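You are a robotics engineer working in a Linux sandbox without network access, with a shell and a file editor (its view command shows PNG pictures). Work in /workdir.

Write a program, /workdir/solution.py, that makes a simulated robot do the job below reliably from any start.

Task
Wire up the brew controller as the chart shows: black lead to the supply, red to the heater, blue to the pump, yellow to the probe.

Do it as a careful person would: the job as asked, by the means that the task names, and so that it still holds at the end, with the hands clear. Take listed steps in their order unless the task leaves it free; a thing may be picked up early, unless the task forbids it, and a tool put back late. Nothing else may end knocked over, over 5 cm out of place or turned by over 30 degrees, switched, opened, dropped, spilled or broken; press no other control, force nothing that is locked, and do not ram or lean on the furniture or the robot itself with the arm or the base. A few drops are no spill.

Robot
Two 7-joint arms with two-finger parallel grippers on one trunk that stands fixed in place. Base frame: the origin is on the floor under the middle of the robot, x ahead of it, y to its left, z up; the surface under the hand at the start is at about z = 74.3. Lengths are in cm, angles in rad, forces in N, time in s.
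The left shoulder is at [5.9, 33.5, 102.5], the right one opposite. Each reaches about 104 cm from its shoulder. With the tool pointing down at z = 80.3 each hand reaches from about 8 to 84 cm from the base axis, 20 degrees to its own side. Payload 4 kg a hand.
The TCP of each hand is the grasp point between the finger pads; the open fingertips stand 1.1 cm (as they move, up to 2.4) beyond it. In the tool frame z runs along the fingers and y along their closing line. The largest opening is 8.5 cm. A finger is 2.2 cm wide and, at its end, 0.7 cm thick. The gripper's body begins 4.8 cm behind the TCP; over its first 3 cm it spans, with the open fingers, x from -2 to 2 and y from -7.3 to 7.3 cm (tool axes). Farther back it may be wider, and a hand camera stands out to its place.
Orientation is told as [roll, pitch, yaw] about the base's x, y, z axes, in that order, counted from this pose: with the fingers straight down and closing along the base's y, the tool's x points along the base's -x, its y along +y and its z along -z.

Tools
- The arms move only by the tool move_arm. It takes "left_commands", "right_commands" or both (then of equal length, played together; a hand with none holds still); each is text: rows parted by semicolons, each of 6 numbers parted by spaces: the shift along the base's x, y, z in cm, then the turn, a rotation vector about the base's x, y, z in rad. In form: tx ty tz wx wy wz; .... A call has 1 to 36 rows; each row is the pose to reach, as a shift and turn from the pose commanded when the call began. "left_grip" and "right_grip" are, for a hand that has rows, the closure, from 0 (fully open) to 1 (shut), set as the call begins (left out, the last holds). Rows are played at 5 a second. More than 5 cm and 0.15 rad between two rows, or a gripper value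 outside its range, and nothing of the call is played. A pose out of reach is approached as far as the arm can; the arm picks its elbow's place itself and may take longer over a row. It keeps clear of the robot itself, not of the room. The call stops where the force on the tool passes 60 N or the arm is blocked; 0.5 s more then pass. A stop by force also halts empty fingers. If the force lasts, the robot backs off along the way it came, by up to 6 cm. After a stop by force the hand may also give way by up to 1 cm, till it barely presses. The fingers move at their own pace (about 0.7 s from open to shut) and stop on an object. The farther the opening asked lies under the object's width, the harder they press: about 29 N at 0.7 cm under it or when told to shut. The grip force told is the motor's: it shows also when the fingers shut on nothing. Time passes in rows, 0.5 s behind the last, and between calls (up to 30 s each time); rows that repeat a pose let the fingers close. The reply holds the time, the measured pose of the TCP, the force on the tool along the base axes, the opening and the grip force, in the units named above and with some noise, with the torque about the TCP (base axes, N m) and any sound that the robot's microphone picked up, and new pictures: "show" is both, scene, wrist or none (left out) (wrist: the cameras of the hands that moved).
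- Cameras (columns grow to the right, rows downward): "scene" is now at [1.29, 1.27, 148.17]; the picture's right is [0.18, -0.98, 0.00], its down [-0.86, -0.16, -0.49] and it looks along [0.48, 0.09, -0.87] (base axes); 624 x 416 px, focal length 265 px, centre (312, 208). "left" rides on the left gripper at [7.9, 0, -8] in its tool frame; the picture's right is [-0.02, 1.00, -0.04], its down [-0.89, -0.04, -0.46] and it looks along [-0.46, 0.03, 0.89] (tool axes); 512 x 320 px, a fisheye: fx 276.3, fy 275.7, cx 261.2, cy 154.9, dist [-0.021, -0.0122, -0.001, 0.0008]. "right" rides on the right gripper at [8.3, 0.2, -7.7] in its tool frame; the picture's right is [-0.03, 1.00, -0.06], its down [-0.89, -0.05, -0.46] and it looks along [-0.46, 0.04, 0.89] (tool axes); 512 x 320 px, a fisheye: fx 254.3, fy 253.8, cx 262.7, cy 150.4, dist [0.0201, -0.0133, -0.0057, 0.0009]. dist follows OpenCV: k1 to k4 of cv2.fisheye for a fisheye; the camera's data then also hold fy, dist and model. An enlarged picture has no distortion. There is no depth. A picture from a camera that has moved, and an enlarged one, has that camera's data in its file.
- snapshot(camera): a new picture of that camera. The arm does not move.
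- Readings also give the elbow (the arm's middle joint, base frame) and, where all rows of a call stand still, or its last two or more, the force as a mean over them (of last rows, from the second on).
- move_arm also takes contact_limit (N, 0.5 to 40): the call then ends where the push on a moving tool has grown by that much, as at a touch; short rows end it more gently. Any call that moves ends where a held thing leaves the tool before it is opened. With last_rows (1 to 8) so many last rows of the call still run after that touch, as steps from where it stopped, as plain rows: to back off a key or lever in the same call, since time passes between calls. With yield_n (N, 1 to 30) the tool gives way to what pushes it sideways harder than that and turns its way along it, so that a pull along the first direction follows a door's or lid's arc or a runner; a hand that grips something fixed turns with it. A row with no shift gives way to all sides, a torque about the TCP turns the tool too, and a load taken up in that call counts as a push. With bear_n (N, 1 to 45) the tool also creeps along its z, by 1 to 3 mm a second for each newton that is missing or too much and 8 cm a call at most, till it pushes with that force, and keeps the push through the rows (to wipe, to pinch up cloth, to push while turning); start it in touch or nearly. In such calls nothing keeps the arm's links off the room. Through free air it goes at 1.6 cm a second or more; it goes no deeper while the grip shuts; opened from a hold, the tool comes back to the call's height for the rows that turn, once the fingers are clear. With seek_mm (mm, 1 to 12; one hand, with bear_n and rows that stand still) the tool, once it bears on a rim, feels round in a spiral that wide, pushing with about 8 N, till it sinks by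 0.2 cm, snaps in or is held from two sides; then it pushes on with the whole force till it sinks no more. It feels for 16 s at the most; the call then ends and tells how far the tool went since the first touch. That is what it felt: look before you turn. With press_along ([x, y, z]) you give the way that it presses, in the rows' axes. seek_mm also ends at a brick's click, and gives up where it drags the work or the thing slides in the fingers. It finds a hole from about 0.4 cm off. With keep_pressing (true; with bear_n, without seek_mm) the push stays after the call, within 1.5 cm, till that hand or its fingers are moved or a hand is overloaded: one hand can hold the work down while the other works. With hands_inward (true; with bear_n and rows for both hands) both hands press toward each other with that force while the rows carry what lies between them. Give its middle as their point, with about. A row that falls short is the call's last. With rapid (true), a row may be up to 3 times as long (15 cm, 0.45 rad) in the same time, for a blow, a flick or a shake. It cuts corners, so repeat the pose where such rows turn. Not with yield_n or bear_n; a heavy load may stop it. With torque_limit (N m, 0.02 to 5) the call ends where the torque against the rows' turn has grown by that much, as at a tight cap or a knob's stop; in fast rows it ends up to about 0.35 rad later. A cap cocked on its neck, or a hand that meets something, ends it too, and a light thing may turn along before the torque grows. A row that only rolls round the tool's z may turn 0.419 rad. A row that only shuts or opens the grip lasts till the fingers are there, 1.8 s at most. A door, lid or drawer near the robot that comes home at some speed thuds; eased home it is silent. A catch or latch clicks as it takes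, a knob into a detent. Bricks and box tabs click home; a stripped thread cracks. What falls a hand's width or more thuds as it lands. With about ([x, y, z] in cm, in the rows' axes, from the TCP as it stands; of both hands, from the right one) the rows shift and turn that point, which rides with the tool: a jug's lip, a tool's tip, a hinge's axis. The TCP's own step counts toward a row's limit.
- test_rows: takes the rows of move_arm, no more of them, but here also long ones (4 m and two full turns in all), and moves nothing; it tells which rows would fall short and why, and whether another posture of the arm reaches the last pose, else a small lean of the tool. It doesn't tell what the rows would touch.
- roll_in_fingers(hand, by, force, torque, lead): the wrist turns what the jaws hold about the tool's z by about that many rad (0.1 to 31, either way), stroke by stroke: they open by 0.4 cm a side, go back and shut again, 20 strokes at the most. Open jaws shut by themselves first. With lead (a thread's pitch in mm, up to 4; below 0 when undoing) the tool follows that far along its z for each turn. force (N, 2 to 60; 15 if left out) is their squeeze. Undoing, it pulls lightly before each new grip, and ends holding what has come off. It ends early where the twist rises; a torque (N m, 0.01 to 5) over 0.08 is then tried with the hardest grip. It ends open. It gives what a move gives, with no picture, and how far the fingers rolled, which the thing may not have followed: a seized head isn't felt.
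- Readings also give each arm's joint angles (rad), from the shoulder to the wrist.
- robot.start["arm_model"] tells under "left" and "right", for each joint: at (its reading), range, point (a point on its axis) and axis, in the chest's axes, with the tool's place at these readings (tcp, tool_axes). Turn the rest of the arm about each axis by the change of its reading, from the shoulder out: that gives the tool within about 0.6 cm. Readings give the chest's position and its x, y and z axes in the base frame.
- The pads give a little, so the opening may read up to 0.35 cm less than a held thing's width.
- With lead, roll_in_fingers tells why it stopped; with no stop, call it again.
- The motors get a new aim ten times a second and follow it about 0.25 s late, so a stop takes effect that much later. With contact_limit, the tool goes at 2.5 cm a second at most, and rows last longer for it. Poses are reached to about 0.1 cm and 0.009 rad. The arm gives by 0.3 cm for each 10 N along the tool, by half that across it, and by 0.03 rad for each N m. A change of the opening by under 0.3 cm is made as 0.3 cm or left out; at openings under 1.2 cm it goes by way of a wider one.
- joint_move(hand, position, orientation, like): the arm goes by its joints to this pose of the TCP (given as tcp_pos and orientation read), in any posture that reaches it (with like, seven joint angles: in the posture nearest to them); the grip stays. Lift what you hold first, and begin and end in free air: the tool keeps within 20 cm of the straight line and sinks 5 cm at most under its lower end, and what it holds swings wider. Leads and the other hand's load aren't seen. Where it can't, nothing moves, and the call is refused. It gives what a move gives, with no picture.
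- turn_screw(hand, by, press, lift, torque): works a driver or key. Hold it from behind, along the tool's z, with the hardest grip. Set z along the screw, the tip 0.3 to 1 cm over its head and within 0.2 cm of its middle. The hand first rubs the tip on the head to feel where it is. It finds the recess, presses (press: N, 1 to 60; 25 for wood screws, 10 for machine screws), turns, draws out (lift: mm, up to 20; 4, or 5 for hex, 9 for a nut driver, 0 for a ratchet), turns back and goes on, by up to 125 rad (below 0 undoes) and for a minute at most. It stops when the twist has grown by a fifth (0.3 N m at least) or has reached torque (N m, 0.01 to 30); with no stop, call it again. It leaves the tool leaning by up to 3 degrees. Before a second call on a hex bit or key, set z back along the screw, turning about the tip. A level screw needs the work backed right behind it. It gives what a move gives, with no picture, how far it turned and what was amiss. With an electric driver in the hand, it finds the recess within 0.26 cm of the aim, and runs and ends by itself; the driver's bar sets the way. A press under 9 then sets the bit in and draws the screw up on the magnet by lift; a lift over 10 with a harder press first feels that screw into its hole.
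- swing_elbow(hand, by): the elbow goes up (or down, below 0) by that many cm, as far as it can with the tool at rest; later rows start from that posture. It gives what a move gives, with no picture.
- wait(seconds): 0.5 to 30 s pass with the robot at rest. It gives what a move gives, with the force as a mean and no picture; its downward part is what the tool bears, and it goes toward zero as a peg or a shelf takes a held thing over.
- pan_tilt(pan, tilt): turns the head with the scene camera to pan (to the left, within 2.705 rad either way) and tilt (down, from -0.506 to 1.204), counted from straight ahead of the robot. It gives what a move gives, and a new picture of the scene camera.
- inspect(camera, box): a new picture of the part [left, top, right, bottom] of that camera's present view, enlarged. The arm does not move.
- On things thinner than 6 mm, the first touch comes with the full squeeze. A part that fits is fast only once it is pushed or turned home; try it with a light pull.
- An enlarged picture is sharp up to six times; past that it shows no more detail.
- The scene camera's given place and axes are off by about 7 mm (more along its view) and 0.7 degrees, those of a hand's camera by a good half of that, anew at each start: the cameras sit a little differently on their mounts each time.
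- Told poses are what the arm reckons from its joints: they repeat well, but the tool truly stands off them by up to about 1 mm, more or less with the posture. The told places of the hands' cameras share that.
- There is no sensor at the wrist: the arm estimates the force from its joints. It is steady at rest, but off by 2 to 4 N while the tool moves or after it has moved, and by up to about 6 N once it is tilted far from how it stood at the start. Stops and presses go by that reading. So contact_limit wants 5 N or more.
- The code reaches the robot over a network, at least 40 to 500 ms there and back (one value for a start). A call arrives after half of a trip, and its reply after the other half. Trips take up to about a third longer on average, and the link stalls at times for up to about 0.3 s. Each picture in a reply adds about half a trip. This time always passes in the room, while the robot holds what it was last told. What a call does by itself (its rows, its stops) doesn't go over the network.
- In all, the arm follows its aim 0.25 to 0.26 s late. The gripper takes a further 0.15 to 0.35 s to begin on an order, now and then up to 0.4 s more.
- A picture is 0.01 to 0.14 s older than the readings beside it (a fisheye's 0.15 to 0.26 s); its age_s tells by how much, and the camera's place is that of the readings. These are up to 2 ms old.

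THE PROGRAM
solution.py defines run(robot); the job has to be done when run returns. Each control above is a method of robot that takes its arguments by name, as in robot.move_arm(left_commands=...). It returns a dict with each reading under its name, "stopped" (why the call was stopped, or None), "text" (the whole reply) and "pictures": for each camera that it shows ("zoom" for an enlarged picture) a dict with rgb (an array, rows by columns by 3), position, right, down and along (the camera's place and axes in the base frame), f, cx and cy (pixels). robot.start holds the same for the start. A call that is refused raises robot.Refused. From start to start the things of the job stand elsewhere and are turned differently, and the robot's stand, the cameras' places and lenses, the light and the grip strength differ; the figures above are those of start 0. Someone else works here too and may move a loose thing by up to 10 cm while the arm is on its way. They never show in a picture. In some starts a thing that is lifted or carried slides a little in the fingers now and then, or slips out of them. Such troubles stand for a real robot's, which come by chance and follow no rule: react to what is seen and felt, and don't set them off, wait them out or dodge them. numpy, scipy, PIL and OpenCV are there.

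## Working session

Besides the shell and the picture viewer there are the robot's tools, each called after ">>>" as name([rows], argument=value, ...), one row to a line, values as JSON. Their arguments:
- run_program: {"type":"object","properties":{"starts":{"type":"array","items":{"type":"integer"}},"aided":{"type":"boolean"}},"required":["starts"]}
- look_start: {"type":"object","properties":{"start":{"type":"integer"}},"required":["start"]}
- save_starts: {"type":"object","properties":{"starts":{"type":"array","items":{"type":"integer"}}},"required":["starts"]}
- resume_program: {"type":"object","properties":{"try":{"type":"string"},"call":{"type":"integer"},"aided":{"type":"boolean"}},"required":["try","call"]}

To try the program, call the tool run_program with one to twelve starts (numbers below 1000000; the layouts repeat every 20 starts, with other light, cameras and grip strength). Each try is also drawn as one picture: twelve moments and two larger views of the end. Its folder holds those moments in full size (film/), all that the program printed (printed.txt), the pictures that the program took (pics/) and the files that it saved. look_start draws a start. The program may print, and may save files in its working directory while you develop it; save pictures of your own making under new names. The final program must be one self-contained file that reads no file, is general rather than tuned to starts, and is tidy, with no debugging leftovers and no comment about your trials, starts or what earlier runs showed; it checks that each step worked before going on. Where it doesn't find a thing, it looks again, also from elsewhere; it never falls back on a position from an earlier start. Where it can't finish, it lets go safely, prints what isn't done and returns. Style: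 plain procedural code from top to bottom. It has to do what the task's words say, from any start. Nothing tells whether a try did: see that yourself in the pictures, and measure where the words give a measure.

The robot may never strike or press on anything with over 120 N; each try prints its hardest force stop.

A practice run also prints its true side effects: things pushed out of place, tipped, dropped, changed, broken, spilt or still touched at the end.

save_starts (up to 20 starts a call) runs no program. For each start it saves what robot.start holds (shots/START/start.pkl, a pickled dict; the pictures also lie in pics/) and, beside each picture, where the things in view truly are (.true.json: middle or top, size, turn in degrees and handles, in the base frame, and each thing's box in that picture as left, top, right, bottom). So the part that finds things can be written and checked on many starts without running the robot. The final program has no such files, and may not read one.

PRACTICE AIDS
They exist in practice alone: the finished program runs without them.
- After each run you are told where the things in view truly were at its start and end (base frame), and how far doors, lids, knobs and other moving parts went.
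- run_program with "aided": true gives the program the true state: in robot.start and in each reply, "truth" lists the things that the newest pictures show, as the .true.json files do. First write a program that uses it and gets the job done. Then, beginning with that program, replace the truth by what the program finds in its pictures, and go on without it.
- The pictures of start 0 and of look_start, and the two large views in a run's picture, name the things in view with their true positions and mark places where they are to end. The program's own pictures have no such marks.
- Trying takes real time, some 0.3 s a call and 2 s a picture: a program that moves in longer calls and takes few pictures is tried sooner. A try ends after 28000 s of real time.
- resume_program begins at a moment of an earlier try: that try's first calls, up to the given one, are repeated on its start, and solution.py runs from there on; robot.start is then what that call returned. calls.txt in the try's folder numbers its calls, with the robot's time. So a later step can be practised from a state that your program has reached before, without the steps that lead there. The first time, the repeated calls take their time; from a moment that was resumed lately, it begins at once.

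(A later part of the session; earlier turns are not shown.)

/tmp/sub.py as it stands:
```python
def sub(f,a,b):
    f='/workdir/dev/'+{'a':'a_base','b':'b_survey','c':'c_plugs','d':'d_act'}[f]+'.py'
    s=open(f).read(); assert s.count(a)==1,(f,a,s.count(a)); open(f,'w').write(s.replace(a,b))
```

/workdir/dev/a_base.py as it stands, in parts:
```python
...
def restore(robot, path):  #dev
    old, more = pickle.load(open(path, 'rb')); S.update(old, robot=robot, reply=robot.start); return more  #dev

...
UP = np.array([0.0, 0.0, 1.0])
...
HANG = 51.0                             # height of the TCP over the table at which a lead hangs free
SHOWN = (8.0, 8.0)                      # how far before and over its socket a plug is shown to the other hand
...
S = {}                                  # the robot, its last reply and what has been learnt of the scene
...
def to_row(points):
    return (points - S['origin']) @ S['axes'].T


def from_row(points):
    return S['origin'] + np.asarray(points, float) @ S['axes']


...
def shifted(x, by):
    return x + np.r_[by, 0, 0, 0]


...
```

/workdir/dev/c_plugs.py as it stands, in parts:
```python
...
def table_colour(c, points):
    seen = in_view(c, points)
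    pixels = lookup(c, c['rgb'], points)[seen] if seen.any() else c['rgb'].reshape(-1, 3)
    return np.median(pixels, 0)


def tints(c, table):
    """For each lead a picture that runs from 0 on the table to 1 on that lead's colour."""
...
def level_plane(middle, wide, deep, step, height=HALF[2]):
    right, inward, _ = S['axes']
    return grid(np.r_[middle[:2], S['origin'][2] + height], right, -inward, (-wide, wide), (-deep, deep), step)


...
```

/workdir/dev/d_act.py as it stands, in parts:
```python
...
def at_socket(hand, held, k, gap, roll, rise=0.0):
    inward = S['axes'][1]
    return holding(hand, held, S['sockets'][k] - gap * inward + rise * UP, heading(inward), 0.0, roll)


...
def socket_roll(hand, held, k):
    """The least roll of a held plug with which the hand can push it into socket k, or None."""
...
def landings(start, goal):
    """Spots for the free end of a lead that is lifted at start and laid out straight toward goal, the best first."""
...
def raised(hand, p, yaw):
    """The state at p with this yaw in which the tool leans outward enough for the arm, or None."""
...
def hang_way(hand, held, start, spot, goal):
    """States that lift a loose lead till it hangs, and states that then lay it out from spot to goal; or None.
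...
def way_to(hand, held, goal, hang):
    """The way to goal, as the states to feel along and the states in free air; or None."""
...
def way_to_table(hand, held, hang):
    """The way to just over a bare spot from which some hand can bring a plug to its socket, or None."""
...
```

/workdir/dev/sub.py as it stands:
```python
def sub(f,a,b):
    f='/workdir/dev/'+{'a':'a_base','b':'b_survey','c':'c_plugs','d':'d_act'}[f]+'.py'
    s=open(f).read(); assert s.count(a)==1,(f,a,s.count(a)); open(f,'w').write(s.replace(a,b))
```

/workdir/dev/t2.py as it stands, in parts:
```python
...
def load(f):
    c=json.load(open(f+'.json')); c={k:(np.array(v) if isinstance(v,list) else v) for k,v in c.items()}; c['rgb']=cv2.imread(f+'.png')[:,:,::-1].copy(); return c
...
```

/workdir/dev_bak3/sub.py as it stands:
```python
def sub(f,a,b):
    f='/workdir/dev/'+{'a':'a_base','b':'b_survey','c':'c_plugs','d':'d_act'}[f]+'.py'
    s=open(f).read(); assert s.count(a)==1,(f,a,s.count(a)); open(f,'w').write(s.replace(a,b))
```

```bash
cd /workdir && sed -n 1,330p dev/d_act.py
```

```text
# ---------------------------------------------------------------- planning a grasp

def front_of(pose):
    return pose[:3] + HALF[0] * plug_axes(pose)[:, 0]


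def in_hand(grasp):
    """The tool's axes and the TCP, in the axes of the plug that it holds and from that plug's front."""
    tilt, facing = grasp['tilt'], grasp['facing']
    x, z = np.array([np.cos(tilt), 0, np.sin(tilt)]), np.array([np.sin(tilt), 0, -np.cos(tilt)])
    past = (HALF[2] - 0.2 - 1.1 * abs(np.sin(tilt)) - 1.5 * abs(np.sin(grasp['roll']))) / np.cos(tilt)
    return np.c_[facing * x, [0, -facing, 0], z], [-grasp['back'], 0, 0] - (TIP - past) * z


def holding(hand, held, front, yaw, pitch=0.0, roll=0.0):
    """The state that puts a held plug's front there and turns it so, or None."""
    R = plug_axes(np.array([0, 0, 0, yaw, pitch, roll]))
    return state(hand, front + R @ held[1], R @ held[0])


def over_plug(hand, grasp, pose):
    return holding(hand, in_hand(grasp), front_of(pose), pose[3], pose[4], grasp['roll'])


def at_socket(hand, held, k, gap, roll, rise=0.0):
    inward = S['axes'][1]
    return holding(hand, held, S['sockets'][k] - gap * inward + rise * UP, heading(inward), 0.0, roll)


def loaded(held):
    """The hull of the shut gripper with the plug in it."""
    plug = np.array([[1.4, 0, 0], [0, 0.8, 0], [0, -0.8, 0], [-4, 0, 0]])
    return np.vstack([hull(1.6), (plug - held[1]) @ held[0]])


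def grasps(back, openings, tilts):
    """Ways to set the fingers on a plug or a cord, the best first; only some fit for plugging in."""
    found = [{'back': back, 'opening': opening, 'facing': facing, 'tilt': tilt, 'roll': roll,
              'fit': 0.1 < tilt < 0.55,
              'cost': openings.index(opening) + 3 * abs(tilt - tilts[0]) + 6 * abs(roll) + 0.5 * (facing < 0)}
             for opening in openings for facing in (1, -1) for tilt in tilts for roll in (0, 0.15, -0.15, 0.28, -0.28)]
    return sorted(found, key=lambda grasp: grasp['cost'])


GRASPS = grasps(BACK, (2.8, 2.2, 1.9), (0.3, 0.2, 0.42, 0.54, 0.67, 0.8, 0.0, -0.25))
PINCHES = [grasp for grasp in grasps(HALF[0], (2.0,), (0.0, 0.15, -0.15, 0.3, -0.3)) if abs(grasp['roll']) < 0.2]


def fingers_free(grasp, plug, plugs):
    """Whether both fingertips come down beside the plug without meeting another one."""
    across = grasp['opening'] / 2 + np.array([0, 0.35, 0.7])
    tips = np.array([[HALF[0] - grasp['back'] + x, s * y, 0] for x in np.linspace(-1.2, 1.1, 6)
                     for y in across for s in (-1, 1)])
    tips = plug['pose'][:3] + tips @ plug_axes(plug['pose']).T
    for other in plugs:
        if other is not plug and other['score'] > 0.66:
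            x, y, _ = ((tips - other['pose'][:3]) @ plug_axes(other['pose'])).T
            if np.any((np.abs(x) < HALF[0] + 0.1) & (np.abs(y) < HALF[1] + 0.05)
                      | (np.abs(x) < 2.6) & (np.abs(y) < 0.4)):
                return False
    return True


def takes(plug, plugs, hands, choice):
    """Yields each hand, grasp and state with which the plug can be taken, the best first."""
    for grasp in choice:
        if not fingers_free(grasp, plug, plugs):
            continue
        for hand in hands:
            x = over_plug(hand, grasp, plug['pose'])
            if x is not None and passable(hand, [shifted(x, 9 * UP), x], hull(grasp['opening']), 0.35):
                yield hand, grasp, x


def socket_roll(hand, held, k):
    """The least roll of a held plug with which the hand can push it into socket k, or None."""
    for roll in (0, 0.2 * -SIDE[hand], 0.4 * -SIDE[hand]):
        last = [at_socket(hand, held, k, gap, roll, rise) for gap, rise in (SHOWN, (3, 3.5), (2.3, 0), (0, 0))]
        if passable(hand, last, hull(2.6), -0.15) and at_socket(hand, held, k, -2.0, roll) is not None:
            return roll
    return None


def doubt(plug):
    """A cost for a plug that was poorly seen or has been tried in vain."""
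    tried = sum(np.linalg.norm((place - plug['pose'][:3])[:2]) < 1.5 for place in S['failed'])
    return 12 * max(0, 0.8 - plug['score']) + 3 * tried


def likely(plugs):
    """Those of the plugs seen that are likeliest to be the present lead's loose ones."""
    own = [plug for plug in plugs if plug['colour'] == S['lead'] and plug['score'] > 0.6 and doubt(plug) < 5.9]
    return sorted(own, key=doubt)[:len(open_sockets(S['lead']))]


def choose(plugs, hands, choice=GRASPS):
    """The best next step for the lead: a plug, a hand, a grasp and a socket (None to lay it elsewhere)."""
    plans = []
    for plug in likely(plugs):
        ways = list(takes(plug, plugs, hands, choice))
        for k in open_sockets(S['lead']):
            for hand, grasp, x in [way for way in ways if way[1]['fit']][:14]:
                roll = socket_roll(hand, in_hand(grasp), k)
                if roll is not None:
                    far = np.linalg.norm(S['sockets'][k] - x[:3]) + 0.6 * np.linalg.norm(to_wrist(hand, x[:3], DOWN))
                    plans.append((doubt(plug) + grasp['cost'] + 2 * abs(roll) + 0.04 * far, x, plug, hand, grasp, k))
        for hand, grasp, x in ways[:3]:
            plans.append((doubt(plug) + grasp['cost'] + 7, x, plug, hand, grasp, None))
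    for _, x, plug, hand, grasp, k in sorted(plans, key=lambda plan: plan[0]):
        if free_way(hand, parked(hand), shifted(x, 9 * UP)):
            return plug, hand, grasp, k
    return None


# ---------------------------------------------------------------- planning a carry

def anchor():
    """The socket in which the other end of the present lead sits, or None."""
    return next((k for k, seat in S['seated'].items() if seat['colour'] == S['lead']), None)


def spots():
    """Places on the table that are clear of the boxes and of its edge."""
    return [from_row([e, n, HALF[2]]) for e in np.arange(-54, 54.1, 2)
            for n in ((-10, -8) if abs(e) < 30 else (-8, -5.5, -3, 0, 3)) if n < -5 or abs(e) > 35]


def crowding(place, colours, reach):
    """A cost for laying a plug at a place: for the leads round it, the table's edge and trouble met there."""
    right, inward, _ = S['axes']
    patch = grid([0, 0, -0.5], right, inward, (-2.2 * reach, 2.2 * reach), (-2.2 * reach, 2.2 * reach), 0.3)
    weight = np.exp(-(patch[..., :2] ** 2).sum(2) / (2 * reach ** 2))
    c, maps, _ = min(S['overview'], key=lambda view: np.linalg.norm((view[2][0, 0] + view[2][-1, -1]) / 2 - place))
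    crowd = lookup(c, sum(maps[colour] for colour in colours), place + patch)
    tried = sum(np.linalg.norm(other - place) < 2 * reach for other in S['failed'])
    return 30 * (crowd * weight).sum() / weight.sum() + 0.08 * max(0, -3 - to_row(place)[1]) + tried


def landings(start, goal):
    """Spots for the free end of a lead that is lifted at start and laid out straight toward goal, the best first."""
    others, found = [colour for colour in LEADS if colour != S['lead']], []
    for place in spots():
        end = np.r_[goal[:2], place[2]]
        far = np.linalg.norm(end - place)
        if 18 < far < 41 and room(np.linspace(place, end, 12)) > 4:
            rest = end + min(0.72 * far, 25) * unit(place - end) - 3 * S['axes'][1]   # the cord draws the plug along
            cost = crowding(rest, others, 3.3) + 0.07 * abs(far - 35) + 0.03 * np.linalg.norm(place - start[:3])
            found.append((cost + sum(2 * (np.linalg.norm(place - other) < 7) for other in S['landed']), place))
    return [place for _, place in sorted(found, key=lambda item: item[0])]


def raised(hand, p, yaw):
    """The state at p with this yaw in which the tool leans outward enough for the arm, or None."""
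    axis = cross(unit(to_wrist(hand, p, DOWN) * [1, 1, 0]), UP)[:2]
    for lean in (0.2, 0.4, 0.6, 0.8, 1.0):
        least, x = (eased(hand, np.r_[p, part * axis, yaw]) for part in (lean, lean + 0.15))
        if passable(hand, [least, least, x], np.zeros((1, 3))):
            return x
    return None


def hang_way(hand, held, start, spot, goal):
    """States that lift a loose lead till it hangs, and states that then lay it out from spot to goal; or None.

    The cord is stiff: pulled along the table, it would shove its other plug over the edge.
    """
    first, foot = to_row(start[:3])[:2], to_row(spot)[:2] + [0, 3]
    own = np.array([np.sign(first[0]) * max(abs(first[0]), 34), max(first[1], 2)] if abs(first[0]) > 12
                   else [first[0], -6])
    outside = [np.array([first[0], EDGE - 2.5])] if S['unseen'] else []   # a plug that dangles would hook the edge
    for column in outside + [own, (own + foot) / 2, foot]:
        places = from_row([[*(first + column) / 2, 21], [*column, 36], [*column, HANG], [*foot, HANG]])
        for parts in ((0.15, 0.5, 0.8, 1), (0.1, 0.35, 0.55, 0.7), (0.5, 0.9, 1, 1), (0, 0.1, 0.2, 0.4)):
            way = [shifted(start, 9 * UP)]
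            way += [raised(hand, p, start[5] + part * (goal[5] - start[5])) for p, part in zip(places, parts)]
            if passable(hand, way + [goal], loaded(held), 0.2):
                return way[:-1], [way[-1], goal]
    return None


def low_way(hand, held, start, goal):
    """States that bring the held plug low round the boxes' ends to the goal, or None."""
    body, first = loaded(held), shifted(start, 5.0 * UP)
    a, b = to_row(first[:3]), to_row(goal[:3])
    side = np.sign(a[0])
    routes = [[]] if a[1] < -6 else []
    for out, front in ((31, -9), (35, -11), (33, -14)):
        corner = np.array([a[0] if abs(a[0]) < out and a[1] < -1 else side * out, front, a[2] + 1])
        routes += [[corner], [np.array([side * max(out + 2, abs(a[0])), a[1] - 1, a[2]]), corner]]
    for route in routes:
        last = route[-1] if route else a
        high = np.r_[last[:2] + (b - last)[:2] * min(1, 7 / np.linalg.norm((b - last)[:2])), max(b[2], last[2])]
        places = from_row(np.array([a] + route + [high, b]))
        run = np.r_[0, np.cumsum(np.linalg.norm(np.diff(places, axis=0), axis=1))]
        for begin in run[:-1]:                    # the plug turns from this point of the way on
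            parts = ramp(run, begin, run[-1] + 1e-6)
            way = [np.r_[p, (first + (goal - first) * part)[3:]] for p, part in zip(places, parts)]
            if passable(hand, way, body, 0.1):
                return way, []
    return None


def way_to(hand, held, goal, hang):
    """The way to goal, as the states to feel along and the states in free air; or None."""
    start = here(hand)
    if hang:
        for spot in landings(start, goal)[:12]:
            way = hang_way(hand, held, start, spot, goal)
            if way:
                log('  landing', to_row(spot))  #dev
                S['landed'].append(spot)
                return way
    return low_way(hand, held, start, goal)


def way_to_table(hand, held, hang):
    """The way to just over a bare spot from which some hand can bring a plug to its socket, or None."""
    yaw, usual, k, sockets = heading(S['axes'][1]), in_hand(GRASPS[0]), anchor(), open_sockets(S['lead'])
    hands = [other for other in SIDE if any(socket_roll(other, usual, j) is not None for j in sockets)]
    colours, start = [colour for colour in LEADS if colour != S['lead'] or not hang], here(hand)[:3]
    for place in sorted(spots(), key=lambda place: crowding(place, colours, 2.7) + 0.03 * np.linalg.norm(place - start)):
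        if hang and not landings(start, place):
            continue
        if k is not None and not 20 < np.linalg.norm(place - S['sockets'][k]) < 35:
            continue
        if all(holding(other, usual, place + 5 * S['axes'][1], yaw) is None for other in hands):
            continue
        away = 1 if k is None else np.sign((S['sockets'][k] - place) @ S['axes'][0])
        for turn in (0, 0.7, -0.7, 1.4, -1.4) if k is None else away * np.array([1.4, 0.7, 0, -0.7]):
            low, goal = (holding(hand, held, place + S['axes'][1] + rise * UP, yaw + turn) for rise in (0, 6))
            way = passable(hand, [goal, low], loaded(held)) and way_to(hand, held, goal, hang)
            if way:
                return way
    return None


# ---------------------------------------------------------------- handling a plug

def approach(plan):
    """Brings a hand over a plug that its camera has just seen; gives the plan for that plug, or None."""
    for look in range(5):
        plug, hand, grasp, k = plan
        log('  plan', to_row(plug['pose'][:3]), round(wrap(plug['pose'][3] - heading(S['axes'][1])), 2), round(plug['score'], 2), hand, {k: round(v, 2) for k, v in grasp.items()}, k)  #dev
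        over = shifted(over_plug(hand, grasp, plug['pose']), 9 * UP)
        if look and np.all(np.abs(over - here(hand)) < [2.5, 2.5, 2.5, 0.3, 0.3, 0.25]):
            log('  close', truth_of(S['lead'], plug['pose']))  #dev
            return plan
        if not travel(hand, over, opening=4.5):
            break
        plugs = look_close(hand, plug['pose'][:3], 7.0)
        log('  seen', [(p['colour'], to_row(p['pose'][:3]), round(p['score'], 2)) for p in plugs])  #dev
        plan = look and choose(plugs, [hand], [grasp]) or choose(plugs, [hand]) or choose(plugs, [other_hand(hand)])
        if plan is None:
            break
    S['failed'] += [plug['pose'][:3]] * (1 if plan else 2)
    return None


def truth_of(colour, pose):  #dev
    ts = [t for t in S.get('truth') or [] if t['name'] == colour + ' plug']  #dev
    if not ts: return ''  #dev
    t = min(ts, key=lambda t: np.linalg.norm(np.array(t['centre']) - pose[:3]))  #dev
    d = (pose[:3] - t['centre']) @ plug_axes(pose) - [-0.075 if colour == 'yellow' else 0.125, 0, 0]  #dev
    return f"err {d} yaw {wrap(2 * (pose[3] - np.radians(t['yaw'] - 90))) / 2:.2f} tilt {t['tilt']}"  #dev


def take(plug, hand, grasp):
    """Goes down beside a plug or cord till the fingertips touch, and shuts; gives how it is held, or None.

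    A wide hold is a cord caught beside the plug, which a higher grip clears, or a plug that lies on its edge.
    """
    cord, x = grasp in PINCHES, over_plug(hand, grasp, plug['pose'])
    least, tries = (0.1, [(0, 1.0)]) if cord else (1.35, [(0.15, 1.8), (0.55, 1.8), (0.15, 1.97)])
    move(hand, shifted(x, 5 * UP), opening=grasp['opening'], hold=3)
    if move(hand, shifted(x, 1.2 * UP), step=1.0, hold=0, contact_limit=8):
        move(hand, shifted(x, -1.1 * UP), step=0.15, hold=1, contact_limit=6)
    above = here(hand)[2] - x[2]
    log('  touch', round(above, 2), reading(hand, 'wrist_force'))  #dev
    for lift, most in [one for one in tries if above + one[0] < 0.7]:
        move(hand, shifted(x, (above + lift) * UP))
        width = grip(hand, 0.0)
        log('  width', width, round(above + lift, 2), reading(hand, 'wrist_force'))  #dev
        if least < width < most:
            axes, place = in_hand(grasp)
            return axes, place + max(above + lift, 0) * UP
        grip(hand, grasp['opening'])
        if width < least:
            break
    move(hand, shifted(here(hand), 6 * UP))
    S['failed'].append(plug['pose'][:3])
    return None


def take_cord(plugs):
    """Pinches the lead's cord where it lies clear; gives the hand and how it holds, or None."""
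    own = [plug['pose'][:3] for plug in plugs if plug['colour'] == S['lead']][:2]

    def cost(cord):
        near = min((np.linalg.norm(cord['pose'][:3] - place) for place in own), default=7)
        return doubt(cord) + 0.2 * abs(near - 7)

    plans = [(cord, *way) for cord in sorted(find_cord(S['lead']), key=cost)[:40]
             for way in islice(takes(cord, plugs, nearer_first(cord['pose'][:3]), PINCHES), 1)]
    if not plans:
        return None
    cord, hand, grasp, x = min(plans, key=lambda plan: cost(plan[0]) + plan[2]['cost'])
    log('  pinch', to_row(cord['pose'][:3]), round(cord['score'], 2), hand, grasp)  #dev
    if not travel(hand, shifted(x, 9 * UP)):
        S['failed'].append(cord['pose'][:3])
        return None
    held = take(cord, hand, grasp)
    return held and (hand, held)


def regrip(k):
    """Takes hold of the plug in socket k as it was held when it went in; tells whether that worked."""
    hand, x = S['seated'][k]['hand'], S['seated'][k]['state']
    if travel(hand, shifted(x, 8 * UP - 1.5 * S['axes'][1]), opening=2.7):
        if (move(hand, shifted(x, 2.5 * UP), x, step=0.6, contact_limit=8) and move(hand, x)
                and 1.35 < grip(hand, 0.0) < 1.97):
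            return True
        let_go(hand)
    return False


def unplug(k):
    """Draws the plug out of socket k; gives the hand and how it holds, or None."""
    if not regrip(k):
        return None
```

```bash
cd /workdir && sed -n 331,800p dev/d_act.py
```

```text
    hand = S['seated'][k]['hand']
    nudge(hand, -3.5 * S['axes'][1], rows=14, hold=2)
    S['popped'] = reading(hand, 'opening') < 1.2  # the fingers slid off, so the seat has to be checked
    if S['popped']:
        let_go(hand)
        return None
    return hand, S['seated'].pop(k)['held']


def press_again(k):
    """Pushes a plug that may have been tugged loose firmly into its socket."""
    hand, inward = S['seated'][k]['hand'], S['axes'][1]
    if regrip(k):
        start = here(hand)
        nudge(hand, 1.7 * inward, rows=8, hold=2)
        nudge(hand, (here(hand) - start)[:3] - 1.7 * inward, rows=4)
        let_go(hand)


def held_pose(hand, held):
    """Where the front of the held plug is, and the plug's axes."""
    p, R = tool_pose(hand)
    return p - R @ held[0].T @ held[1], R @ held[0].T


def side_views(viewer, hand, target):
    """States from which the viewer's camera sees the target in the other hand from the side, the best first."""
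    right, inward, _ = S['axes']
    c, (p0, R0), (p, R) = S['start']['pictures'][viewer], tool_pose(viewer, S['start']), tool_pose(hand)
    holder, body, found = p + hull(1.6) @ R.T, hull(8.5), []
    for rise, ahead in ((0.45, 0), (0.6, 0), (0.6, 0.15), (0.7, 0.3)):
        out = unit(-SIDE[viewer] * right - ahead * inward)
        eye = target + 25 * unit(out + rise * UP)
        for lean in (0.5, 0.7, 0.9, 1.1):
            for swing in (-0.6, -0.3, 0, 0.3, 0.6):
                for yaw in np.arange(16) * np.pi / 8:
                    axes = rotation(lean * cross(UP, rotation(swing * UP) @ out)) @ rotation(yaw * UP) @ DOWN
                    u, v = project(c, c['position'] + R0 @ axes.T @ (target - eye))[0] - [c['cx'], c['cy'] - 45]
                    x = state(viewer, eye - axes @ R0.T @ (c['position'] - p0), axes) if abs(u) < 130 > 2 * abs(v) else None
                    if x is not None:
                        points = x[:3] + body @ axes.T
                        if (to_row(points)[:, 2].min() > 7 and room(points) > 2
                                and np.linalg.norm(points[:, None] - holder, axis=2).min() > 6):
                            found.append((4 * (rise + ahead) + np.hypot(u, v) / 200 + 0.3 * abs(x[5] - parked(viewer)[5]), x))
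    return [x for _, x in sorted(found, key=lambda item: item[0])]


def look_in_hand(hand, held):
    """How the plug really sits in the hand, as the other hand's camera sees it from the side."""
    viewer, (front, axes) = other_hand(hand), held_pose(hand, held)
    views = (x for x in side_views(viewer, hand, front - 1.5 * axes[:, 0])[:30]
             if passable(viewer, [here(viewer), x], hull(8.5), 1.5))
    x = next(views, None)
    if x is None or not move(viewer, x, opening=8.5, hold=3):
        log('  NO SIDE VIEW')  #dev
        return held
    c = zoom(viewer, front + np.array([[a, 0, b] for a in (-6.5, 3.5) for b in (-3.2, 3.2)]) @ axes.T)
    keep('side', (hand, c, held, here(hand), S['lead'], S.get('truth'), S['reply'][hand + '_opening'], S['sockets']))  #dev
    (ahead, over, pitch), score = side_fit(c, S['lead'], front, axes, tool_pose(hand))
    log('  side', round(ahead, 2), round(over, 2), round(pitch, 2), round(score, 2))  #dev
    if score < 0.42:
        return held
    turn = rotation([0, pitch, 0])
    return turn.T @ held[0], turn.T @ (held[1] - [ahead - BACK, 0, over]) - [BACK, 0, 0]


def offset(hand, held, k):
    """Where the held plug's front stands against socket k (right, inward, up), and its yaw and pitch."""
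    front, axes = held_pose(hand, held)
    along = S['axes'] @ axes[:, 0]
    return np.r_[S['axes'] @ (front - S['sockets'][k]), -np.arctan2(along[0], along[1]), -np.arcsin(along[2])]


def steer(hand, held, by, rows=2):
    """Changes the held plug's commanded offset; tells whether it snapped home meanwhile."""
    turn = by[3] * UP - by[4] * S['axes'][0]
    shift = by[:3] @ S['axes'] + cross(turn, tool_pose(hand)[0] - held_pose(hand, held)[0])
    return 'snap' in str(nudge(hand, shift, turn, rows).get('heard'))


def poke(hand, held, k):
    """Pushes the pin straight ahead, giving way to side forces, and rocks it where it binds.

    Gives the outcome and where the pin met the front.
    """
    pin, base, start = PINS[S['lead']][0], reading(hand, 'wrist_force'), offset(hand, held, k)
    rocks = [(0, -0.06), (0.06, 0), (0, 0.06), (-0.06, 0), (0, -0.12), (0.1, 0), (0, 0.12), (-0.1, 0), (0, 0)]
    by, sent, rock = np.array([0, 0.6, 0, 0, 0]), np.zeros(5), (0, 0)
    now, met, outcome = start, None, 'stuck'
    trace = []  #dev
    for _ in range(30):
        snapped = steer(hand, held, by)
        sent, last, now = sent + by, now, offset(hand, held, k)
        side, push, lift = S['axes'] @ (reading(hand, 'wrist_force') - base) * [1, -1, 1]
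        met = now[[0, 2]] if met is None else met
        trace.append(f'{-now[1]:.2f}/{push:.0f}({side:.0f},{lift:.0f};{now[3]:.2f},{now[4]:.2f})')  #dev
        if snapped:
            steer(hand, held, np.array([0, 0.25, 0, 0, 0]))
            sent[1], outcome = sent[1] + 0.25, 'home'
        elif reading(hand, 'opening') < 1.2 or now[1] > 0.5:
            outcome = 'slipped'
        elif 7 < push < 16 and now[1] - last[1] < 0.03 and -now[1] > pin - 0.2:
            outcome = 'missed'
        if outcome != 'stuck' or S['reply']['stopped'] or not rocks:
            break
        if push > PUSH - 3 or sent[1] > 3.6:
            rock = rocks.pop(0)
        ahead = np.clip(0.08 * (PUSH - push), -0.3, 0.3 * (sent[1] < 3.8))
        by = np.r_[0.04 * side, ahead, 0.04 * lift, np.clip(0.8 * (start[3:] + rock - now[3:]), -0.15, 0.15)]
    log('   poke', met, outcome, *trace, 'end', offset(hand, held, k), sent)  #dev
    slack = sent - (offset(hand, held, k) - start)
    steer(hand, held, -slack, rows=4)
    if outcome != 'home':
        steer(hand, held, slack - sent, rows=3)
    return outcome, met


def push_home(hand, held, k, roll):
    """Pushes the pin into socket k, each time where the hole is likeliest; tells whether it went home."""
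    (pin, _, catch), yaw = PINS[S['lead']], heading(S['axes'][1])
    if not move(hand, at_socket(hand, held, k, 3.2, roll, 3.5), at_socket(hand, held, k, 2.6, roll), step=1.5,
                hold=0, contact_limit=10):
        return False
    places = np.stack(np.meshgrid(np.arange(-0.6, 0.61, 0.03), np.arange(-0.75, 0.76, 0.03)), -1)
    belief = (1 + (places[..., 0] / 0.2) ** 2 + (places[..., 1] / 0.25) ** 2) ** -2.0
    for _ in range(int(1.3 / catch)):
        aim = places.reshape(-1, 2)[cv2.GaussianBlur(belief, (0, 0), 0.6 * catch / 0.03).argmax()]
        x = holding(hand, held, S['sockets'][k] + [aim[0], -pin - 0.5, aim[1]] @ S['axes'], yaw, -0.03, roll)
        if x is None:
            break
        for _ in range(3):
            move(hand, x, step=0.7, hold=1)
            if np.linalg.norm((here(hand) - x)[:3]) < 0.3 * catch:
                break
        outcome, met = poke(hand, held, k)
        if outcome != 'missed':
            return outcome == 'home'
        belief *= 1 - 0.9 * np.exp(-(np.linalg.norm(places - met, axis=2) / catch) ** 4)
    return False


def plug_in(hand, held, k):
    """Measures the plug in the hand and pushes it home; tells whether that worked, and how it is held."""
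    for _ in range(3):
        shown, held = here(hand), look_in_hand(hand, held)
        roll = socket_roll(hand, held, k)
        if roll is None:
            log('  BAD HOLD')  #dev
            break
        if push_home(hand, held, k, roll):
            S['seated'][k] = {'colour': S['lead'], 'hand': hand, 'held': held, 'state': here(hand)}
            return True, held
        move(hand, shifted(here(hand), -1.5 * S['axes'][1]), shown, step=1.5)
        if reading(hand, 'opening') < 1.2:
            break
    return False, held


def let_go(hand):
    grip(hand, 2.7)
    x = here(hand)
    move(hand, shifted(x, 2 * UP - 0.2 * S['axes'][1]), shifted(x, 8 * UP - 1.5 * S['axes'][1]), step=1.5, hold=0)


def carry(hand, way):
    """Follows a way; where the lead snags, goes back along it. Tells whether the load arrived."""
    felt, free = way
    start, width = here(hand), reading(hand, 'opening')
    for i, x in enumerate(felt):
        if not move(hand, x, step=2, hold=0, contact_limit=12):
            if reading(hand, 'opening') > width - 0.5:
                move(hand, *felt[:i][::-1], shifted(start, 3 * UP), step=2, contact_limit=12)
            return False
    return all(move(hand, x, step=1.6, hold=3) for x in free) and reading(hand, 'opening') > width - 0.5


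def set_down(hand):
    x = here(hand)
    if room(x[:3] * [1, 1, 0] + S['origin'][2] * UP + np.zeros((1, 3))) > 1.5:
        move(hand, np.r_[x[:2], S['origin'][2] + TIP + 0.1, x[3:]], step=0.8, hold=0, contact_limit=7)
    let_go(hand)


def deliver(hand, held, k, hang):
    """Brings what the hand holds into socket k; without a socket, or where that fails, onto a bare spot."""
    width = reading(hand, 'opening')
    roll = None if k is None else socket_roll(hand, held, k)
    for _ in range(1 + hang):                     # a lead that snags as it is lifted is brought in low
        way = (roll is not None and reading(hand, 'opening') > 1.2
               and way_to(hand, held, at_socket(hand, held, k, SHOWN[0], roll, SHOWN[1]), hang))
        if not way:
            break
        hang = False
        if carry(hand, way):
            home, held = plug_in(hand, held, k)
            if home:
                let_go(hand)
                return
            park(other_hand(hand))
            break
    if reading(hand, 'opening') > 0.4 * width:
        way = way_to_table(hand, held, hang)
        log('  lay', way and to_row((way[0] + way[1])[-1][:3]))  #dev
        if way:
            carry(hand, way)
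    if reading(hand, 'opening') > 0.1:
        set_down(hand)
    else:
        log('  LOST')  #dev
        let_go(hand)


# ---------------------------------------------------------------- the job

def check_seats():
    """Takes note of plugs that the head's picture shows to be out again; after a pop, presses the rest home."""
    c = S['overview'][0][0]
    empty = [k for k in S['seated'] if ring_score(
        c, grid(S['sockets'][k], S['axes'][0], -UP, (-2.1, 2.1), (-2.1, 2.1), 0.1), RING).max() > 0.8]
    if empty or S['popped']: log('  SEATS', empty, S['popped'])  #dev
    for k in empty:
        del S['seated'][k]
    if S['popped'] and not empty:
        for k in S['seated']:
            press_again(k)
    S['popped'] = False
    return not empty


def advance(plugs):
    """Takes the present lead a step further: plugs in one end, or lays the lead out so that it can be taken."""
    if not likely(plugs) and not any(plug['colour'] == S['lead'] and plug['score'] > 0.7 for plug in plugs):
        plugs = search(S['lead']) or plugs
    plan = S['misses'] < 3 and choose(plugs, list(SIDE))
    k, loose = None, anchor() is None
    S['unseen'] = not loose and not any(plug['colour'] == S['lead'] and plug['score'] > 0.7 for plug in plugs)
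    if plan:
        plan = approach(plan)
        held = plan and take(*plan[:3])
        load, k = ((plan[1], held), plan[3]) if held else (None, None)
    elif loose:
        load = take_cord(plugs)
    else:
        k, loose = anchor(), True
        load = unplug(k)
    S['misses'] = 0 if load else S['misses'] + 1
    if load:
        deliver(*load, k, loose)
    elif S['misses'] > 5:
        S.update(failed=[], misses=0)


def wire():
    """Works through the leads in the chart's order, looking at the whole table before each step."""
    tries = dict.fromkeys(LEADS, 0)
    while True:
        mark('round')  #dev
        plugs = look_round()
        if not check_seats():
            continue
        colour = next((colour for colour in LEADS if open_sockets(colour) and tries[colour] < 15), None)
        if colour is None:
            return
        if colour != S.get('lead'):
            S.update(lead=colour, failed=[], landed=[], misses=0)
        tries[colour] += 1
        log(colour, open_sockets(colour), [(to_row(p['pose'][:3])[:2], round(float(p['score']), 2)) for p in plugs if p['colour'] == colour], S['reply']['time_s'])  #dev
        try:
            advance(plugs)
        except S['robot'].Refused as why:
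            print(f'A move for the {colour} lead was refused: {why}')
            for hand in SIDE:
                if reading(hand, 'opening') < 1.9:
                    set_down(hand)


def run(robot):
    S.clear()
    S.update(robot=robot, start=robot.start, reply=robot.start, labels=[], seated={}, popped=False)
    clear_view()
    if not (survey() or survey()):
        print('Not done: the sockets were not found, so no lead is plugged in.')
        return
    wire()
    for hand in SIDE:
        park(hand)
    for colour, name in LEADS.items():
        if open_sockets(colour):
            print(f'Not done: the {colour} lead does not join the controller and the {name.lower()}.')
    log('END', sorted(S['seated']), S['reply']['time_s'])  #dev
```

```bash
cd /workdir && ls runs/034_start412 | head -30; grep -n "MARK" runs/034_start412/log.txt | head -12; awk '/MARK round 78/,/MARK round 163/' runs/034_start412/log.txt | grep -v search | cut -c1-230 | tail -50
```

```text
000_survey.pkl
001_labels.pkl
002_labels.pkl
003_round.pkl
004_close.pkl
005_side.pkl
006_round.pkl
007_close.pkl
008_round.pkl
009_close.pkl
010_close.pkl
011_close.pkl
012_close.pkl
013_close.pkl
014_close.pkl
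015_side.pkl
016_round.pkl
017_close.pkl
018_close.pkl
019_close.pkl
020_close.pkl
021_close.pkl
022_close.pkl
023_side.pkl
024_round.pkl
025_close.pkl
026_close.pkl
027_close.pkl
028_close.pkl
029_close.pkl
18:  MARK round 32
46:  MARK round 63
66:  MARK round 78
98:  MARK round 121
129:  MARK round 163
160:  MARK round 206
191:  MARK round 253
225:  MARK round 299
256:  MARK round 341
290:  MARK round 382
321:  MARK round 415
344:  MARK round 434
black [0] [] 207.4
     left to [-11.22  -9.96  23.44] [0.   0.   4.97] err [-0.05 -0.08  0.02 -0.   -0.   -0.  ] F [ 2.3  2.4 -0.1] open 8.51 t 213.7
     left to [ 11.22 -10.04  23.44] [0.   0.   1.83] err [ 0.03  0.04  0.03 -0.   -0.01  0.  ] F [0.2 2.8 0.8] open 8.51 t 220.7
     left to [-37.22  -7.96  23.44] [0.   0.   4.97] err [ 0.03 -0.06 -0.02  0.   -0.   -0.  ] F [-0.2  3.1  2.2] open 8.51 t 227.6
     left to [-33.22  11.04  23.44] [0.   0.   4.97] err [ 0.05  0.08  0.02  0.   -0.    0.01] F [0.5 3.1 3.3] open 8.51 t 230.7
     left to [-46.01 -21.52  31.63] [0.   0.   4.04] err [-0.07 -0.05  0.03 -0.   -0.   -0.  ] F [0.2 3.6 1.2] open 8.51 t 234.1
     right to [37.99 -8.3  23.35] [0.   0.   1.83] err [-0.03  0.04 -0.03  0.   -0.    0.  ] F [0.5 1.8 0.6] open 8.51 t 239.9
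     right to [33.99  4.04 22.25] [ 0.08 -0.29  1.83] err [ 0.   -0.02  0.06 -0.   -0.   -0.  ] F [ 1.3  1.  -1. ] open 8.51 t 242.6
     right to [-1.64 -4.24 14.78] [ 0.46 -0.23  3.34] err [ 0.05 -0.08 -0.05  0.   -0.   -0.  ] F [1.5 0.4 1.1] open 2.71 t 248.2
     right to [-1.64 -2.74  6.78] [ 0.46 -0.23  3.34] err [-0.01  0.08  0.01  0.    0.    0.  ] F [1.3 0.2 2.6] open 2.71 t 252.4
     right to [-1.64 -2.74  6.78] [ 0.46 -0.23  3.34] err [-0.01 -0.03  0.05  0.    0.    0.  ] F [1.4 1.  1. ] open 2.71 t 253.6
   !! move_arm None pop
     right to [-1.59 -6.27 11.81] [ 0.46 -0.24  3.34] err [-0.01  0.08  0.01  0.    0.   -0.  ] F [-0.3  2.8 -2.1] open 1.52 t 261.9
     right to [ -1.67 -10.74  14.83] [ 0.46 -0.21  3.33] err [ 0.05 -0.08 -0.02  0.    0.    0.  ] F [ 2.6  2.3 -1.4] open 1.52 t 264.7
     right to [ -1.67 -10.74  14.83] [ 0.46 -0.21  3.33] err [-0.03  0.02 -0.02 -0.    0.    0.  ] F [2.3 1.4 0.7] open 1.52 t 265.5
     left to [-16.3  -15.32  18.08] [-0.94 -0.58  3.53] err [-0.02  0.04 -0.    0.01 -0.    0.  ] F [-0.4 -0.7  4.8] open 8.51 t 269.3
  side -0.07 0.08 0.06 0.68
     right to [-2.11 -5.4   6.84] [ 0.28 -0.32  3.36] err [-0.03 -0.04 -0.09  0.   -0.   -0.  ] F [ 1.2  0.7 -0.4] open 1.52 t 274.5
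     right to [-2.11 -4.3   6.75] [ 0.29 -0.34  3.36] err [ 0.03  0.02  0.11 -0.    0.01  0.  ] F [-0.2  1.3 -1.2] open 1.52 t 275.7
     right to [-2.11 -4.3   6.75] [ 0.29 -0.34  3.36] err [ 0.    0.04 -0.09  0.   -0.   -0.01] F [-0.2  2.3 -1.7] open 1.52 t 276.7
     right to [-2.11 -4.3   6.75] [ 0.29 -0.34  3.36] err [-0.01 -0.03 -0.    0.   -0.    0.01] F [ 0.5  1.5 -1.7] open 1.52 t 277.8
   !! move_arm None snap
   poke [0.05 0.04] home 0.87/1(2,0;0.01,-0.03) 0.72/4(2,-0;0.01,-0.03) 0.59/8(3,1;0.01,-0.03) 0.49/11(3,1;0.00,-0.03) 0.42/13(2,1;0.01,-0.02) 0.05/12(0,1;0.01,-0.03) end [ 0.07 -0.03  0.06  0.01 -0.03] [ 0.49  2.35  0.15 -0.   -0
     right to [-2.05 -4.31 14.88] [ 0.29 -0.34  3.37] err [-0.08 -0.07  0.01  0.    0.   -0.  ] F [ 0.8  0.6 -1.7] open 2.71 t 291.0
  MARK round 121
     left to [-46.01 -21.52  31.63] [0.   0.   4.04] err [ 0.06 -0.01  0.03 -0.   -0.   -0.  ] F [1.3 1.8 1.7] open 8.51 t 294.4
     right to [ 81.73 -54.78  31.63] [0.   0.   2.24] err [-0.04  0.01  0.    0.   -0.    0.  ] F [ 1.1  0.5 -1.6] open 2.71 t 300.5
black [0] [] 300.5
     left to [-11.22  -9.96  23.44] [0.   0.   4.97] err [ 0.05 -0.03 -0.02  0.   -0.    0.  ] F [2.1 0.6 2.9] open 8.51 t 305.8
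     left to [ 11.22 -10.04  23.44] [0.   0.   1.83] err [ 0.02  0.04 -0.    0.   -0.   -0.  ] F [ 1.7  2.7 -0.4] open 8.51 t 312.8
     left to [-37.22  -7.96  23.44] [0.   0.   4.97] err [-0.07 -0.02 -0.02  0.   -0.   -0.  ] F [ 1.4 -0.7  2.8] open 8.51 t 319.7
     left to [-33.22  11.04  23.44] [0.   0.   4.97] err [ 0.06 -0.02  0.06 -0.    0.    0.  ] F [1.  2.1 1.2] open 8.51 t 322.9
     left to [-46.01 -21.52  31.63] [0.   0.   4.04] err [-0.07 -0.04 -0.04  0.   -0.   -0.  ] F [0.6 2.4 0.8] open 8.51 t 326.2
     right to [37.99 -8.3  23.35] [0.   0.   1.83] err [ 0.01  0.03 -0.07  0.    0.   -0.  ] F [-0.9  2.1 -1.4] open 8.51 t 331.9
     right to [33.99  4.04 22.25] [ 0.08 -0.29  1.83] err [-0.04 -0.04  0.05 -0.   -0.   -0.  ] F [ 0.6  0.9 -0.3] open 8.51 t 334.6
     right to [-2.03 -4.37 14.83] [ 0.29 -0.34  3.37] err [ 0.02 -0.03  0.01 -0.    0.   -0.  ] F [-0.3  0.7 -1.4] open 2.71 t 340.3
     right to [-2.03 -2.87  6.83] [ 0.29 -0.34  3.37] err [ 0.    0.02 -0.05  0.   -0.   -0.  ] F [0.9 1.  0.3] open 2.71 t 344.6
     right to [-2.03 -2.87  6.83] [ 0.29 -0.34  3.37] err [-0.02  0.06  0.13  0.    0.    0.01] F [-0.1 -0.6 -1.2] open 2.71 t 345.8
   !! move_arm None pop
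     right to [-2.05 -6.36 11.85] [ 0.29 -0.34  3.38] err [ 0.02  0.01 -0.08 -0.   -0.   -0.  ] F [ 0.   1.2 -0.9] open 1.52 t 355.5
     right to [ -2.11 -10.8   14.84] [ 0.28 -0.32  3.36] err [ 0.06 -0.03  0.14 -0.    0.   -0.  ] F [ 1.3  1.6 -1.5] open 1.52 t 359.1
     right to [ -2.11 -10.8   14.84] [ 0.28 -0.32  3.36] err [-0.08  0.07  0.    0.01 -0.01 -0.  ] F [0.9 1.4 0.2] open 1.52 t 359.9
     left to [-18.01 -14.67  15.43] [-0.94 -0.58  3.14] err [ 0.01  0.03 -0.01 -0.    0.    0.  ] F [-2.2 -2.4  5. ] open 8.51 t 364.3
  side 0.08 -0.04 0.02 0.69
     right to [-2.11 -5.52  6.85] [ 0.28 -0.34  3.36] err [-0.02 -0.04 -0.01 -0.   -0.    0.  ] F [-0.6  0.2  0.4] open 1.52 t 369.4
     right to [-2.11 -4.43  6.76] [ 0.29 -0.37  3.36] err [ 0.02 -0.02 -0.    0.    0.01  0.  ] F [-1.   0.  -1.7] open 1.52 t 370.6
   !! move_arm None snap
   poke [0.04 0.02] home 0.83/1(-2,1;0.00,-0.02) 0.65/4(2,2;-0.00,-0.02) 0.55/5(1,0;0.00,-0.02) 0.42/9(2,2;0.01,-0.02) 0.34/12(4,2;0.00,-0.02) 0.04/10(2,2;0.00,-0.02) end [ 0.02  0.03  0.02  0.01 -0.02] [ 0.28  2.35  0.28  0.   -0
     right to [-2.08 -4.42 14.81] [ 0.29 -0.36  3.36] err [-0.06 -0.   -0.06 -0.   -0.   -0.  ] F [ 1.7  0.5 -0.2] open 2.71 t 383.9
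  MARK round 163
```

```bash
cd /workdir && cat rt; cat dev/t35.py | head -50; cat dev/x9.py
```

```text
#!/bin/bash
# rt script.py args : run a dev script with the dev library in front
cd /workdir; f=$1; shift; rm -f view/m.png
(echo "import sys; sys.path.insert(0,'/workdir')"; cat $(cat dev/LIB) $f) > /tmp/t_$$.py; python3 /tmp/t_$$.py "$@"; rm /tmp/t_$$.py
sys.argv.append('lib'); exec(open('dev/t32.py').read())
log=lambda *a:None
for n,D,sock,tiles,close in sets():
    if n>=20: continue
    set_row(sock); zoom=lambda name,P: max(tiles,key=lambda c:-np.linalg.norm(project(c,P.mean((0,1)))[0]/c['rgb'].shape[1::-1]-0.5)); plugs=look_round(); out=f'{n:3d}'
    for k in LEADS:
        S.update(lead=k,failed=[],landed=[]); plan=choose(plugs,list(SIDE))
        ok=[]
        out+=f" | {k[:3]} {'-' if not plan else 'L' if plan[3] is None else plan[3]} {len(ok):2d}"
        if plan and plan[3] is not None:
            t0=time.time(); sp=landings(plan[0]['pose'],S['sockets'][plan[3]]-10.4*S['axes'][1])[0]; out+=' %d,%d'%tuple(to_row(sp)[:2].round())
    print(out,round(time.time()-t0,1))


_call, _deliver, TR = call, deliver, np.random.default_rng()
def call(name, **a):
    reply = _call(name, **a)
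    h = S.get('carrying')
    if name == 'move_arm' and h and h + '_grip' not in a and 0.1 < reading(h, 'opening') < 1.9 and TR.random() < 0.01 and S.get('drops', 0) < 4:
        S['drops'] = S.get('drops', 0) + 1
        log('  INJECT drop', to_row(tool_pose(h)[0]))
        for g in (0.65, 1.0):
            new = _call('move_arm', **{h + '_commands': '0 0 0 0 0 0', h + '_grip': g})
        return dict(new, stopped='injected', heard=reply.get('heard'))
    return reply
def deliver(hand, held, k, hang):
    if not hang and S.get("edged") != S["lead"] and TR.random() < 0.8:
        x = here(hand); y = shifted(x, 3 * UP + (-23 - to_row(x[:3])[1]) * S['axes'][1] + 0.4 * ((S['sockets'][anchor()] - x[:3]) @ S['axes'][0]) * S['axes'][0])
        if passable(hand, [x, y], hull(2)):
            S["edged"] = S["lead"]; log('  INJECT edge')
            move(hand, shifted(x, 3 * UP), y, step=2, contact_limit=10); let_go(hand); return
    S['carrying'] = hand
    _deliver(hand, held, k, hang)
    S['carrying'] = None
```

```bash
cd /workdir && cat > dev/t40.py <<'E'
class R: pass
r=R(); r.start=None
restore(r,'runs/034_start412/mark_78.pkl')
cs=pickle.load(open('runs/034_start412/008_round.pkl','rb'))
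planes = [level_plane(from_row([e, 5, 0]), 26, 28, 0.2) for e in (0, -46, 46)]
table=table_colour(cs[0], level_plane(from_row([0, -10, 0]), 24, 7, 0.5))
S['overview']=[(c,tints(c,table),p) for c,p in zip(cs,planes)]
log=print
seat=S['seated'].pop(3); hand,held=seat['hand'],seat['held']
print(hand, held, seat['state'])
start=shifted(seat['state'],-3.5*S['axes'][1]); here=lambda h:start
S['unseen']=True
for k in (3,0):
    roll=socket_roll(hand,held,k); print(k,roll)
    if roll is None: continue
    goal=at_socket(hand,held,k,SHOWN[0],roll,SHOWN[1])
    ls=landings(start,goal); print([to_row(l)[:2].round() for l in ls[:12]], len(ls))
    print([hang_way(hand,held,start,l,goal) is not None for l in ls])
print(way_to_table(hand,held,True))
E
./rt dev/t40.py
```

```text
right (array([[ 0.95,  0.  ,  0.31],
       [ 0.  , -1.  ,  0.  ],
       [ 0.31,  0.  , -0.95]]), array([-2.68,  0.  ,  2.17])) [61.36 27.8  81.15  0.46 -0.23  3.34]
3 0.4
[array([-34.,  -6.]), array([-32.,  -5.]), array([-36.,  -3.]), array([-30.,  -6.]), array([-36.,  -6.]), array([-36.,  -8.]), array([-34.,  -8.]), array([-32.,  -8.]), array([-38.,  -8.]), array([-38.,  -5.]), array([-30.,  -8.]), array([-38.,  -3.])] 51
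[False, False, False, False, False, False, False, False, False, False, False, False, False, True, True, False, False, True, False, False, False, True, False, True, False, True, False, True, False, False, False, True, False, False, True, False, True, True, True, True, True, True, True, True, True, True, True, True, True, True, True]
0 None
  landing [24.   -8.    0.78]
([array([57.97, 26.92, 90.15,  0.46, -0.23,  3.34]), array([50.35, 24.93, 95.37,  0.28, -0.21,  3.35]), array([ 42.72,  22.95, 110.37,   0.29,  -0.19,   3.37]), array([ 42.72,  22.95, 125.37,   0.63,  -0.41,   3.39])], [array([ 65.63,   2.41, 125.37,   0.38,  -0.64,   3.4 ]), array([54.55, 26.39, 83.31,  0.08, -0.3 ,  3.4 ])])
```

```bash
cd /workdir && python3 - <<'E'
exec(open('dev/sub.py').read())
sub('d', """        for spot in landings(start, goal)[:12]:
            way = hang_way(hand, held, start, spot, goal)
""", """        within = (spot for spot in landings(start, goal)
                  if any(raised(hand, spot + HANG * UP + 3 * S['axes'][1], x[5]) is not None for x in (goal, start)))
        for spot in islice(within, 20):
            way = hang_way(hand, held, start, spot, goal)
""")
E
cat >> dev/t40.py <<'E'
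import time
t=time.time(); goal=at_socket(hand,held,3,SHOWN[0],0.4,SHOWN[1]); S['landed']=[]
print(way_to(hand,held,goal,True), time.time()-t)
print([int(any(raised(hand, spot + HANG * UP + 3 * S['axes'][1], x[5]) is not None for x in (goal, start))) for spot in ls])
E
./rt dev/t40.py | tail -3
```

```text
  landing [32.   -5.5   0.78]
([array([57.97, 26.92, 90.15,  0.46, -0.23,  3.34]), array([50.35, 24.93, 95.37,  0.28, -0.21,  3.34]), array([ 42.72,  22.95, 110.37,   0.29,  -0.19,   3.34]), array([ 42.72,  22.95, 125.37,   0.63,  -0.41,   3.33])], [array([ 70.07,  -4.7 , 125.37,   0.3 ,  -0.69,   3.33]), array([53.61, 25.81, 89.21,  0.46, -0.21,  3.33])]) 0.031041622161865234
[0, 0, 0, 0, 0, 0, 0, 0, 0, 0, 0, 0, 0, 1, 1, 0, 0, 1, 0, 0, 0, 1, 0, 1, 0, 1, 0, 1, 0, 0, 0, 1, 0, 0, 1, 0, 1, 1, 1, 1, 1, 1, 1, 1, 1, 1, 1, 1, 1, 1, 1]
```

```bash
cd /workdir && cp -r dev dev_bak4 && python3 - <<'E'
exec(open('dev/sub.py').read())
sub('b', "    return True\n\n\n\ndef open_sockets", "    return True\n\n\ndef open_sockets")
sub('d', "for spot in islice(within, 20):", "for spot in islice(within, 12):")
for f in ('c_plugs','d_act'):
    s=open(f'dev/{f}.py').read(); open(f'dev/{f}.py','w').write('\n\n'+s.lstrip('\n'))
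E
./build final; awk 'length>120{print FILENAME": "FNR": "length": "$0}' solution.py; python3 -m pyflakes solution.py; python3 - <<'E'
import re,ast
s=open('/workdir/solution.py').read()
t=ast.parse(s)
names=[n.name for n in t.body if isinstance(n,ast.FunctionDef)]+[x.id for n in t.body if isinstance(n,ast.Assign) for x in ast.walk(n.targets[0]) if isinstance(x,ast.Name)]
print([n for n in names if len(re.findall(r'\b'+n+r'\b',s))<2])
for f in ast.walk(t):
    if isinstance(f,ast.FunctionDef):
        st={x.id for x in ast.walk(f) if isinstance(x,ast.Name) and isinstance(x.ctx,ast.Store)}|{a.arg for a in f.args.args}
        ld={x.id for x in ast.walk(f) if isinstance(x,ast.Name) and isinstance(x.ctx,ast.Load)}
        if st-ld-{'_'}: print(f.name, st-ld-{'_'})
print(sorted(set(re.findall(r"S\['(\w+)'\]",s))))
E
grep -n "#" solution.py | cut -c1-170
```

```text
1427 solution.py
solution.py: 741: 122:         plugs += [plug for colour in LEADS if open_sockets(colour) for plug in find_plugs(c, maps[colour], plane, colour)]
solution.py: 751: 121:     finger = np.array([[x, half + y, z] for x in (-1.3, 1.3) for y, z in ((-0.2, TIP), (1, TIP), (-0.2, -3), (3.5, -3))])
solution.py: 1056: 121:     for place in sorted(spots(), key=lambda place: crowding(place, colours, 2.7) + 0.03 * np.linalg.norm(place - start)):
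solution.py: 1189: 124:                     x = state(viewer, eye - axes @ R0.T @ (c['position'] - p0), axes) if abs(u) < 130 > 2 * abs(v) else None
solution.py: 1194: 126:                             found.append((4 * (rise + ahead) + np.hypot(u, v) / 200 + 0.3 * abs(x[5] - parked(viewer)[5]), x))
[]
find_cord {'inward'}
approach {'k'}
['axes', 'blocks', 'errors', 'failed', 'head', 'labels', 'landed', 'lead', 'misses', 'origin', 'overview', 'popped', 'reply', 'robot', 'seated', 'sockets', 'start', 'unseen']
18:DOWN = np.diag([-1.0, 1.0, -1.0])      # the tool's axes at roll = pitch = yaw = 0
19:HALF = np.array([1.425, 0.775, 0.775])  # half the size of a plug's body
20:ROUND = 0.3                             # radius of its edges
21:RING = 1.23                             # radius of the pale disc round a socket
22:SOCKET_HEIGHT = 4.85                    # of the sockets over the table, until that has been touched
23:EDGE = -19.5                            # where the table ends before the sockets
24:TIP = 2.35                              # of the nearly shut fingertips beyond the TCP
25:BACK = 1.8                              # of the fingers' middle behind the front of the plug that they hold
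26:HANG = 51.0                             # height of the TCP over the table at which a lead hangs free
27:SHOWN = (8.0, 8.0)                      # how far before and over its socket a plug is shown to the other hand
28:PUSH = 26.0                             # the hardest push on a plug, in N
30:                                        # each lead's pin: length, radius, and from how far off it finds its hole
33:S = {}                                  # the robot, its last reply and what has been learnt of the scene
36:# ---------------------------------------------------------------- geometry
87:    S['blocks'] = [                               # left, right, front, back, top, bottom
109:# ---------------------------------------------------------------- arms
158:        return None                               # turned far, as in the survey, a nearly straight wrist flips over
339:# ---------------------------------------------------------------- cameras
411:# ---------------------------------------------------------------- sockets
463:        for _ in range(4):                        # a cord may lie across part of the rim
595:# ---------------------------------------------------------------- plugs in pictures
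612:    black = np.maximum(dark * ndi.maximum_filter(grey * dark, 3), thin)   # a thin cord takes on the table's hue
697:        if colour == 'black':                     # the shaded side of another cord looks black too
804:    swell = outline[:, 3] * (np.abs(outline[:, 1]) > 0.8)        # the square body looks wider or narrower as it rolls
835:# ---------------------------------------------------------------- planning a grasp
949:# ---------------------------------------------------------------- planning a carry
980:            rest = end + min(0.72 * far, 25) * unit(place - end) - 3 * S['axes'][1]   # the cord draws the plug along
1004:    outside = [np.array([first[0], EDGE - 2.5])] if S['unseen'] else []   # a plug that dangles would hook the edge
1029:        for begin in run[:-1]:                    # the plug turns from this point of the way on
1072:# ---------------------------------------------------------------- handling a plug
1153:    S['popped'] = reading(hand, 'opening') < 1.2  # the fingers slid off, so the seat has to be checked
1331:    for _ in range(1 + hang):                     # a lead that snags as it is lifted is brought in low
1354:# ---------------------------------------------------------------- the job
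python3.13: No module named pyflakes
```

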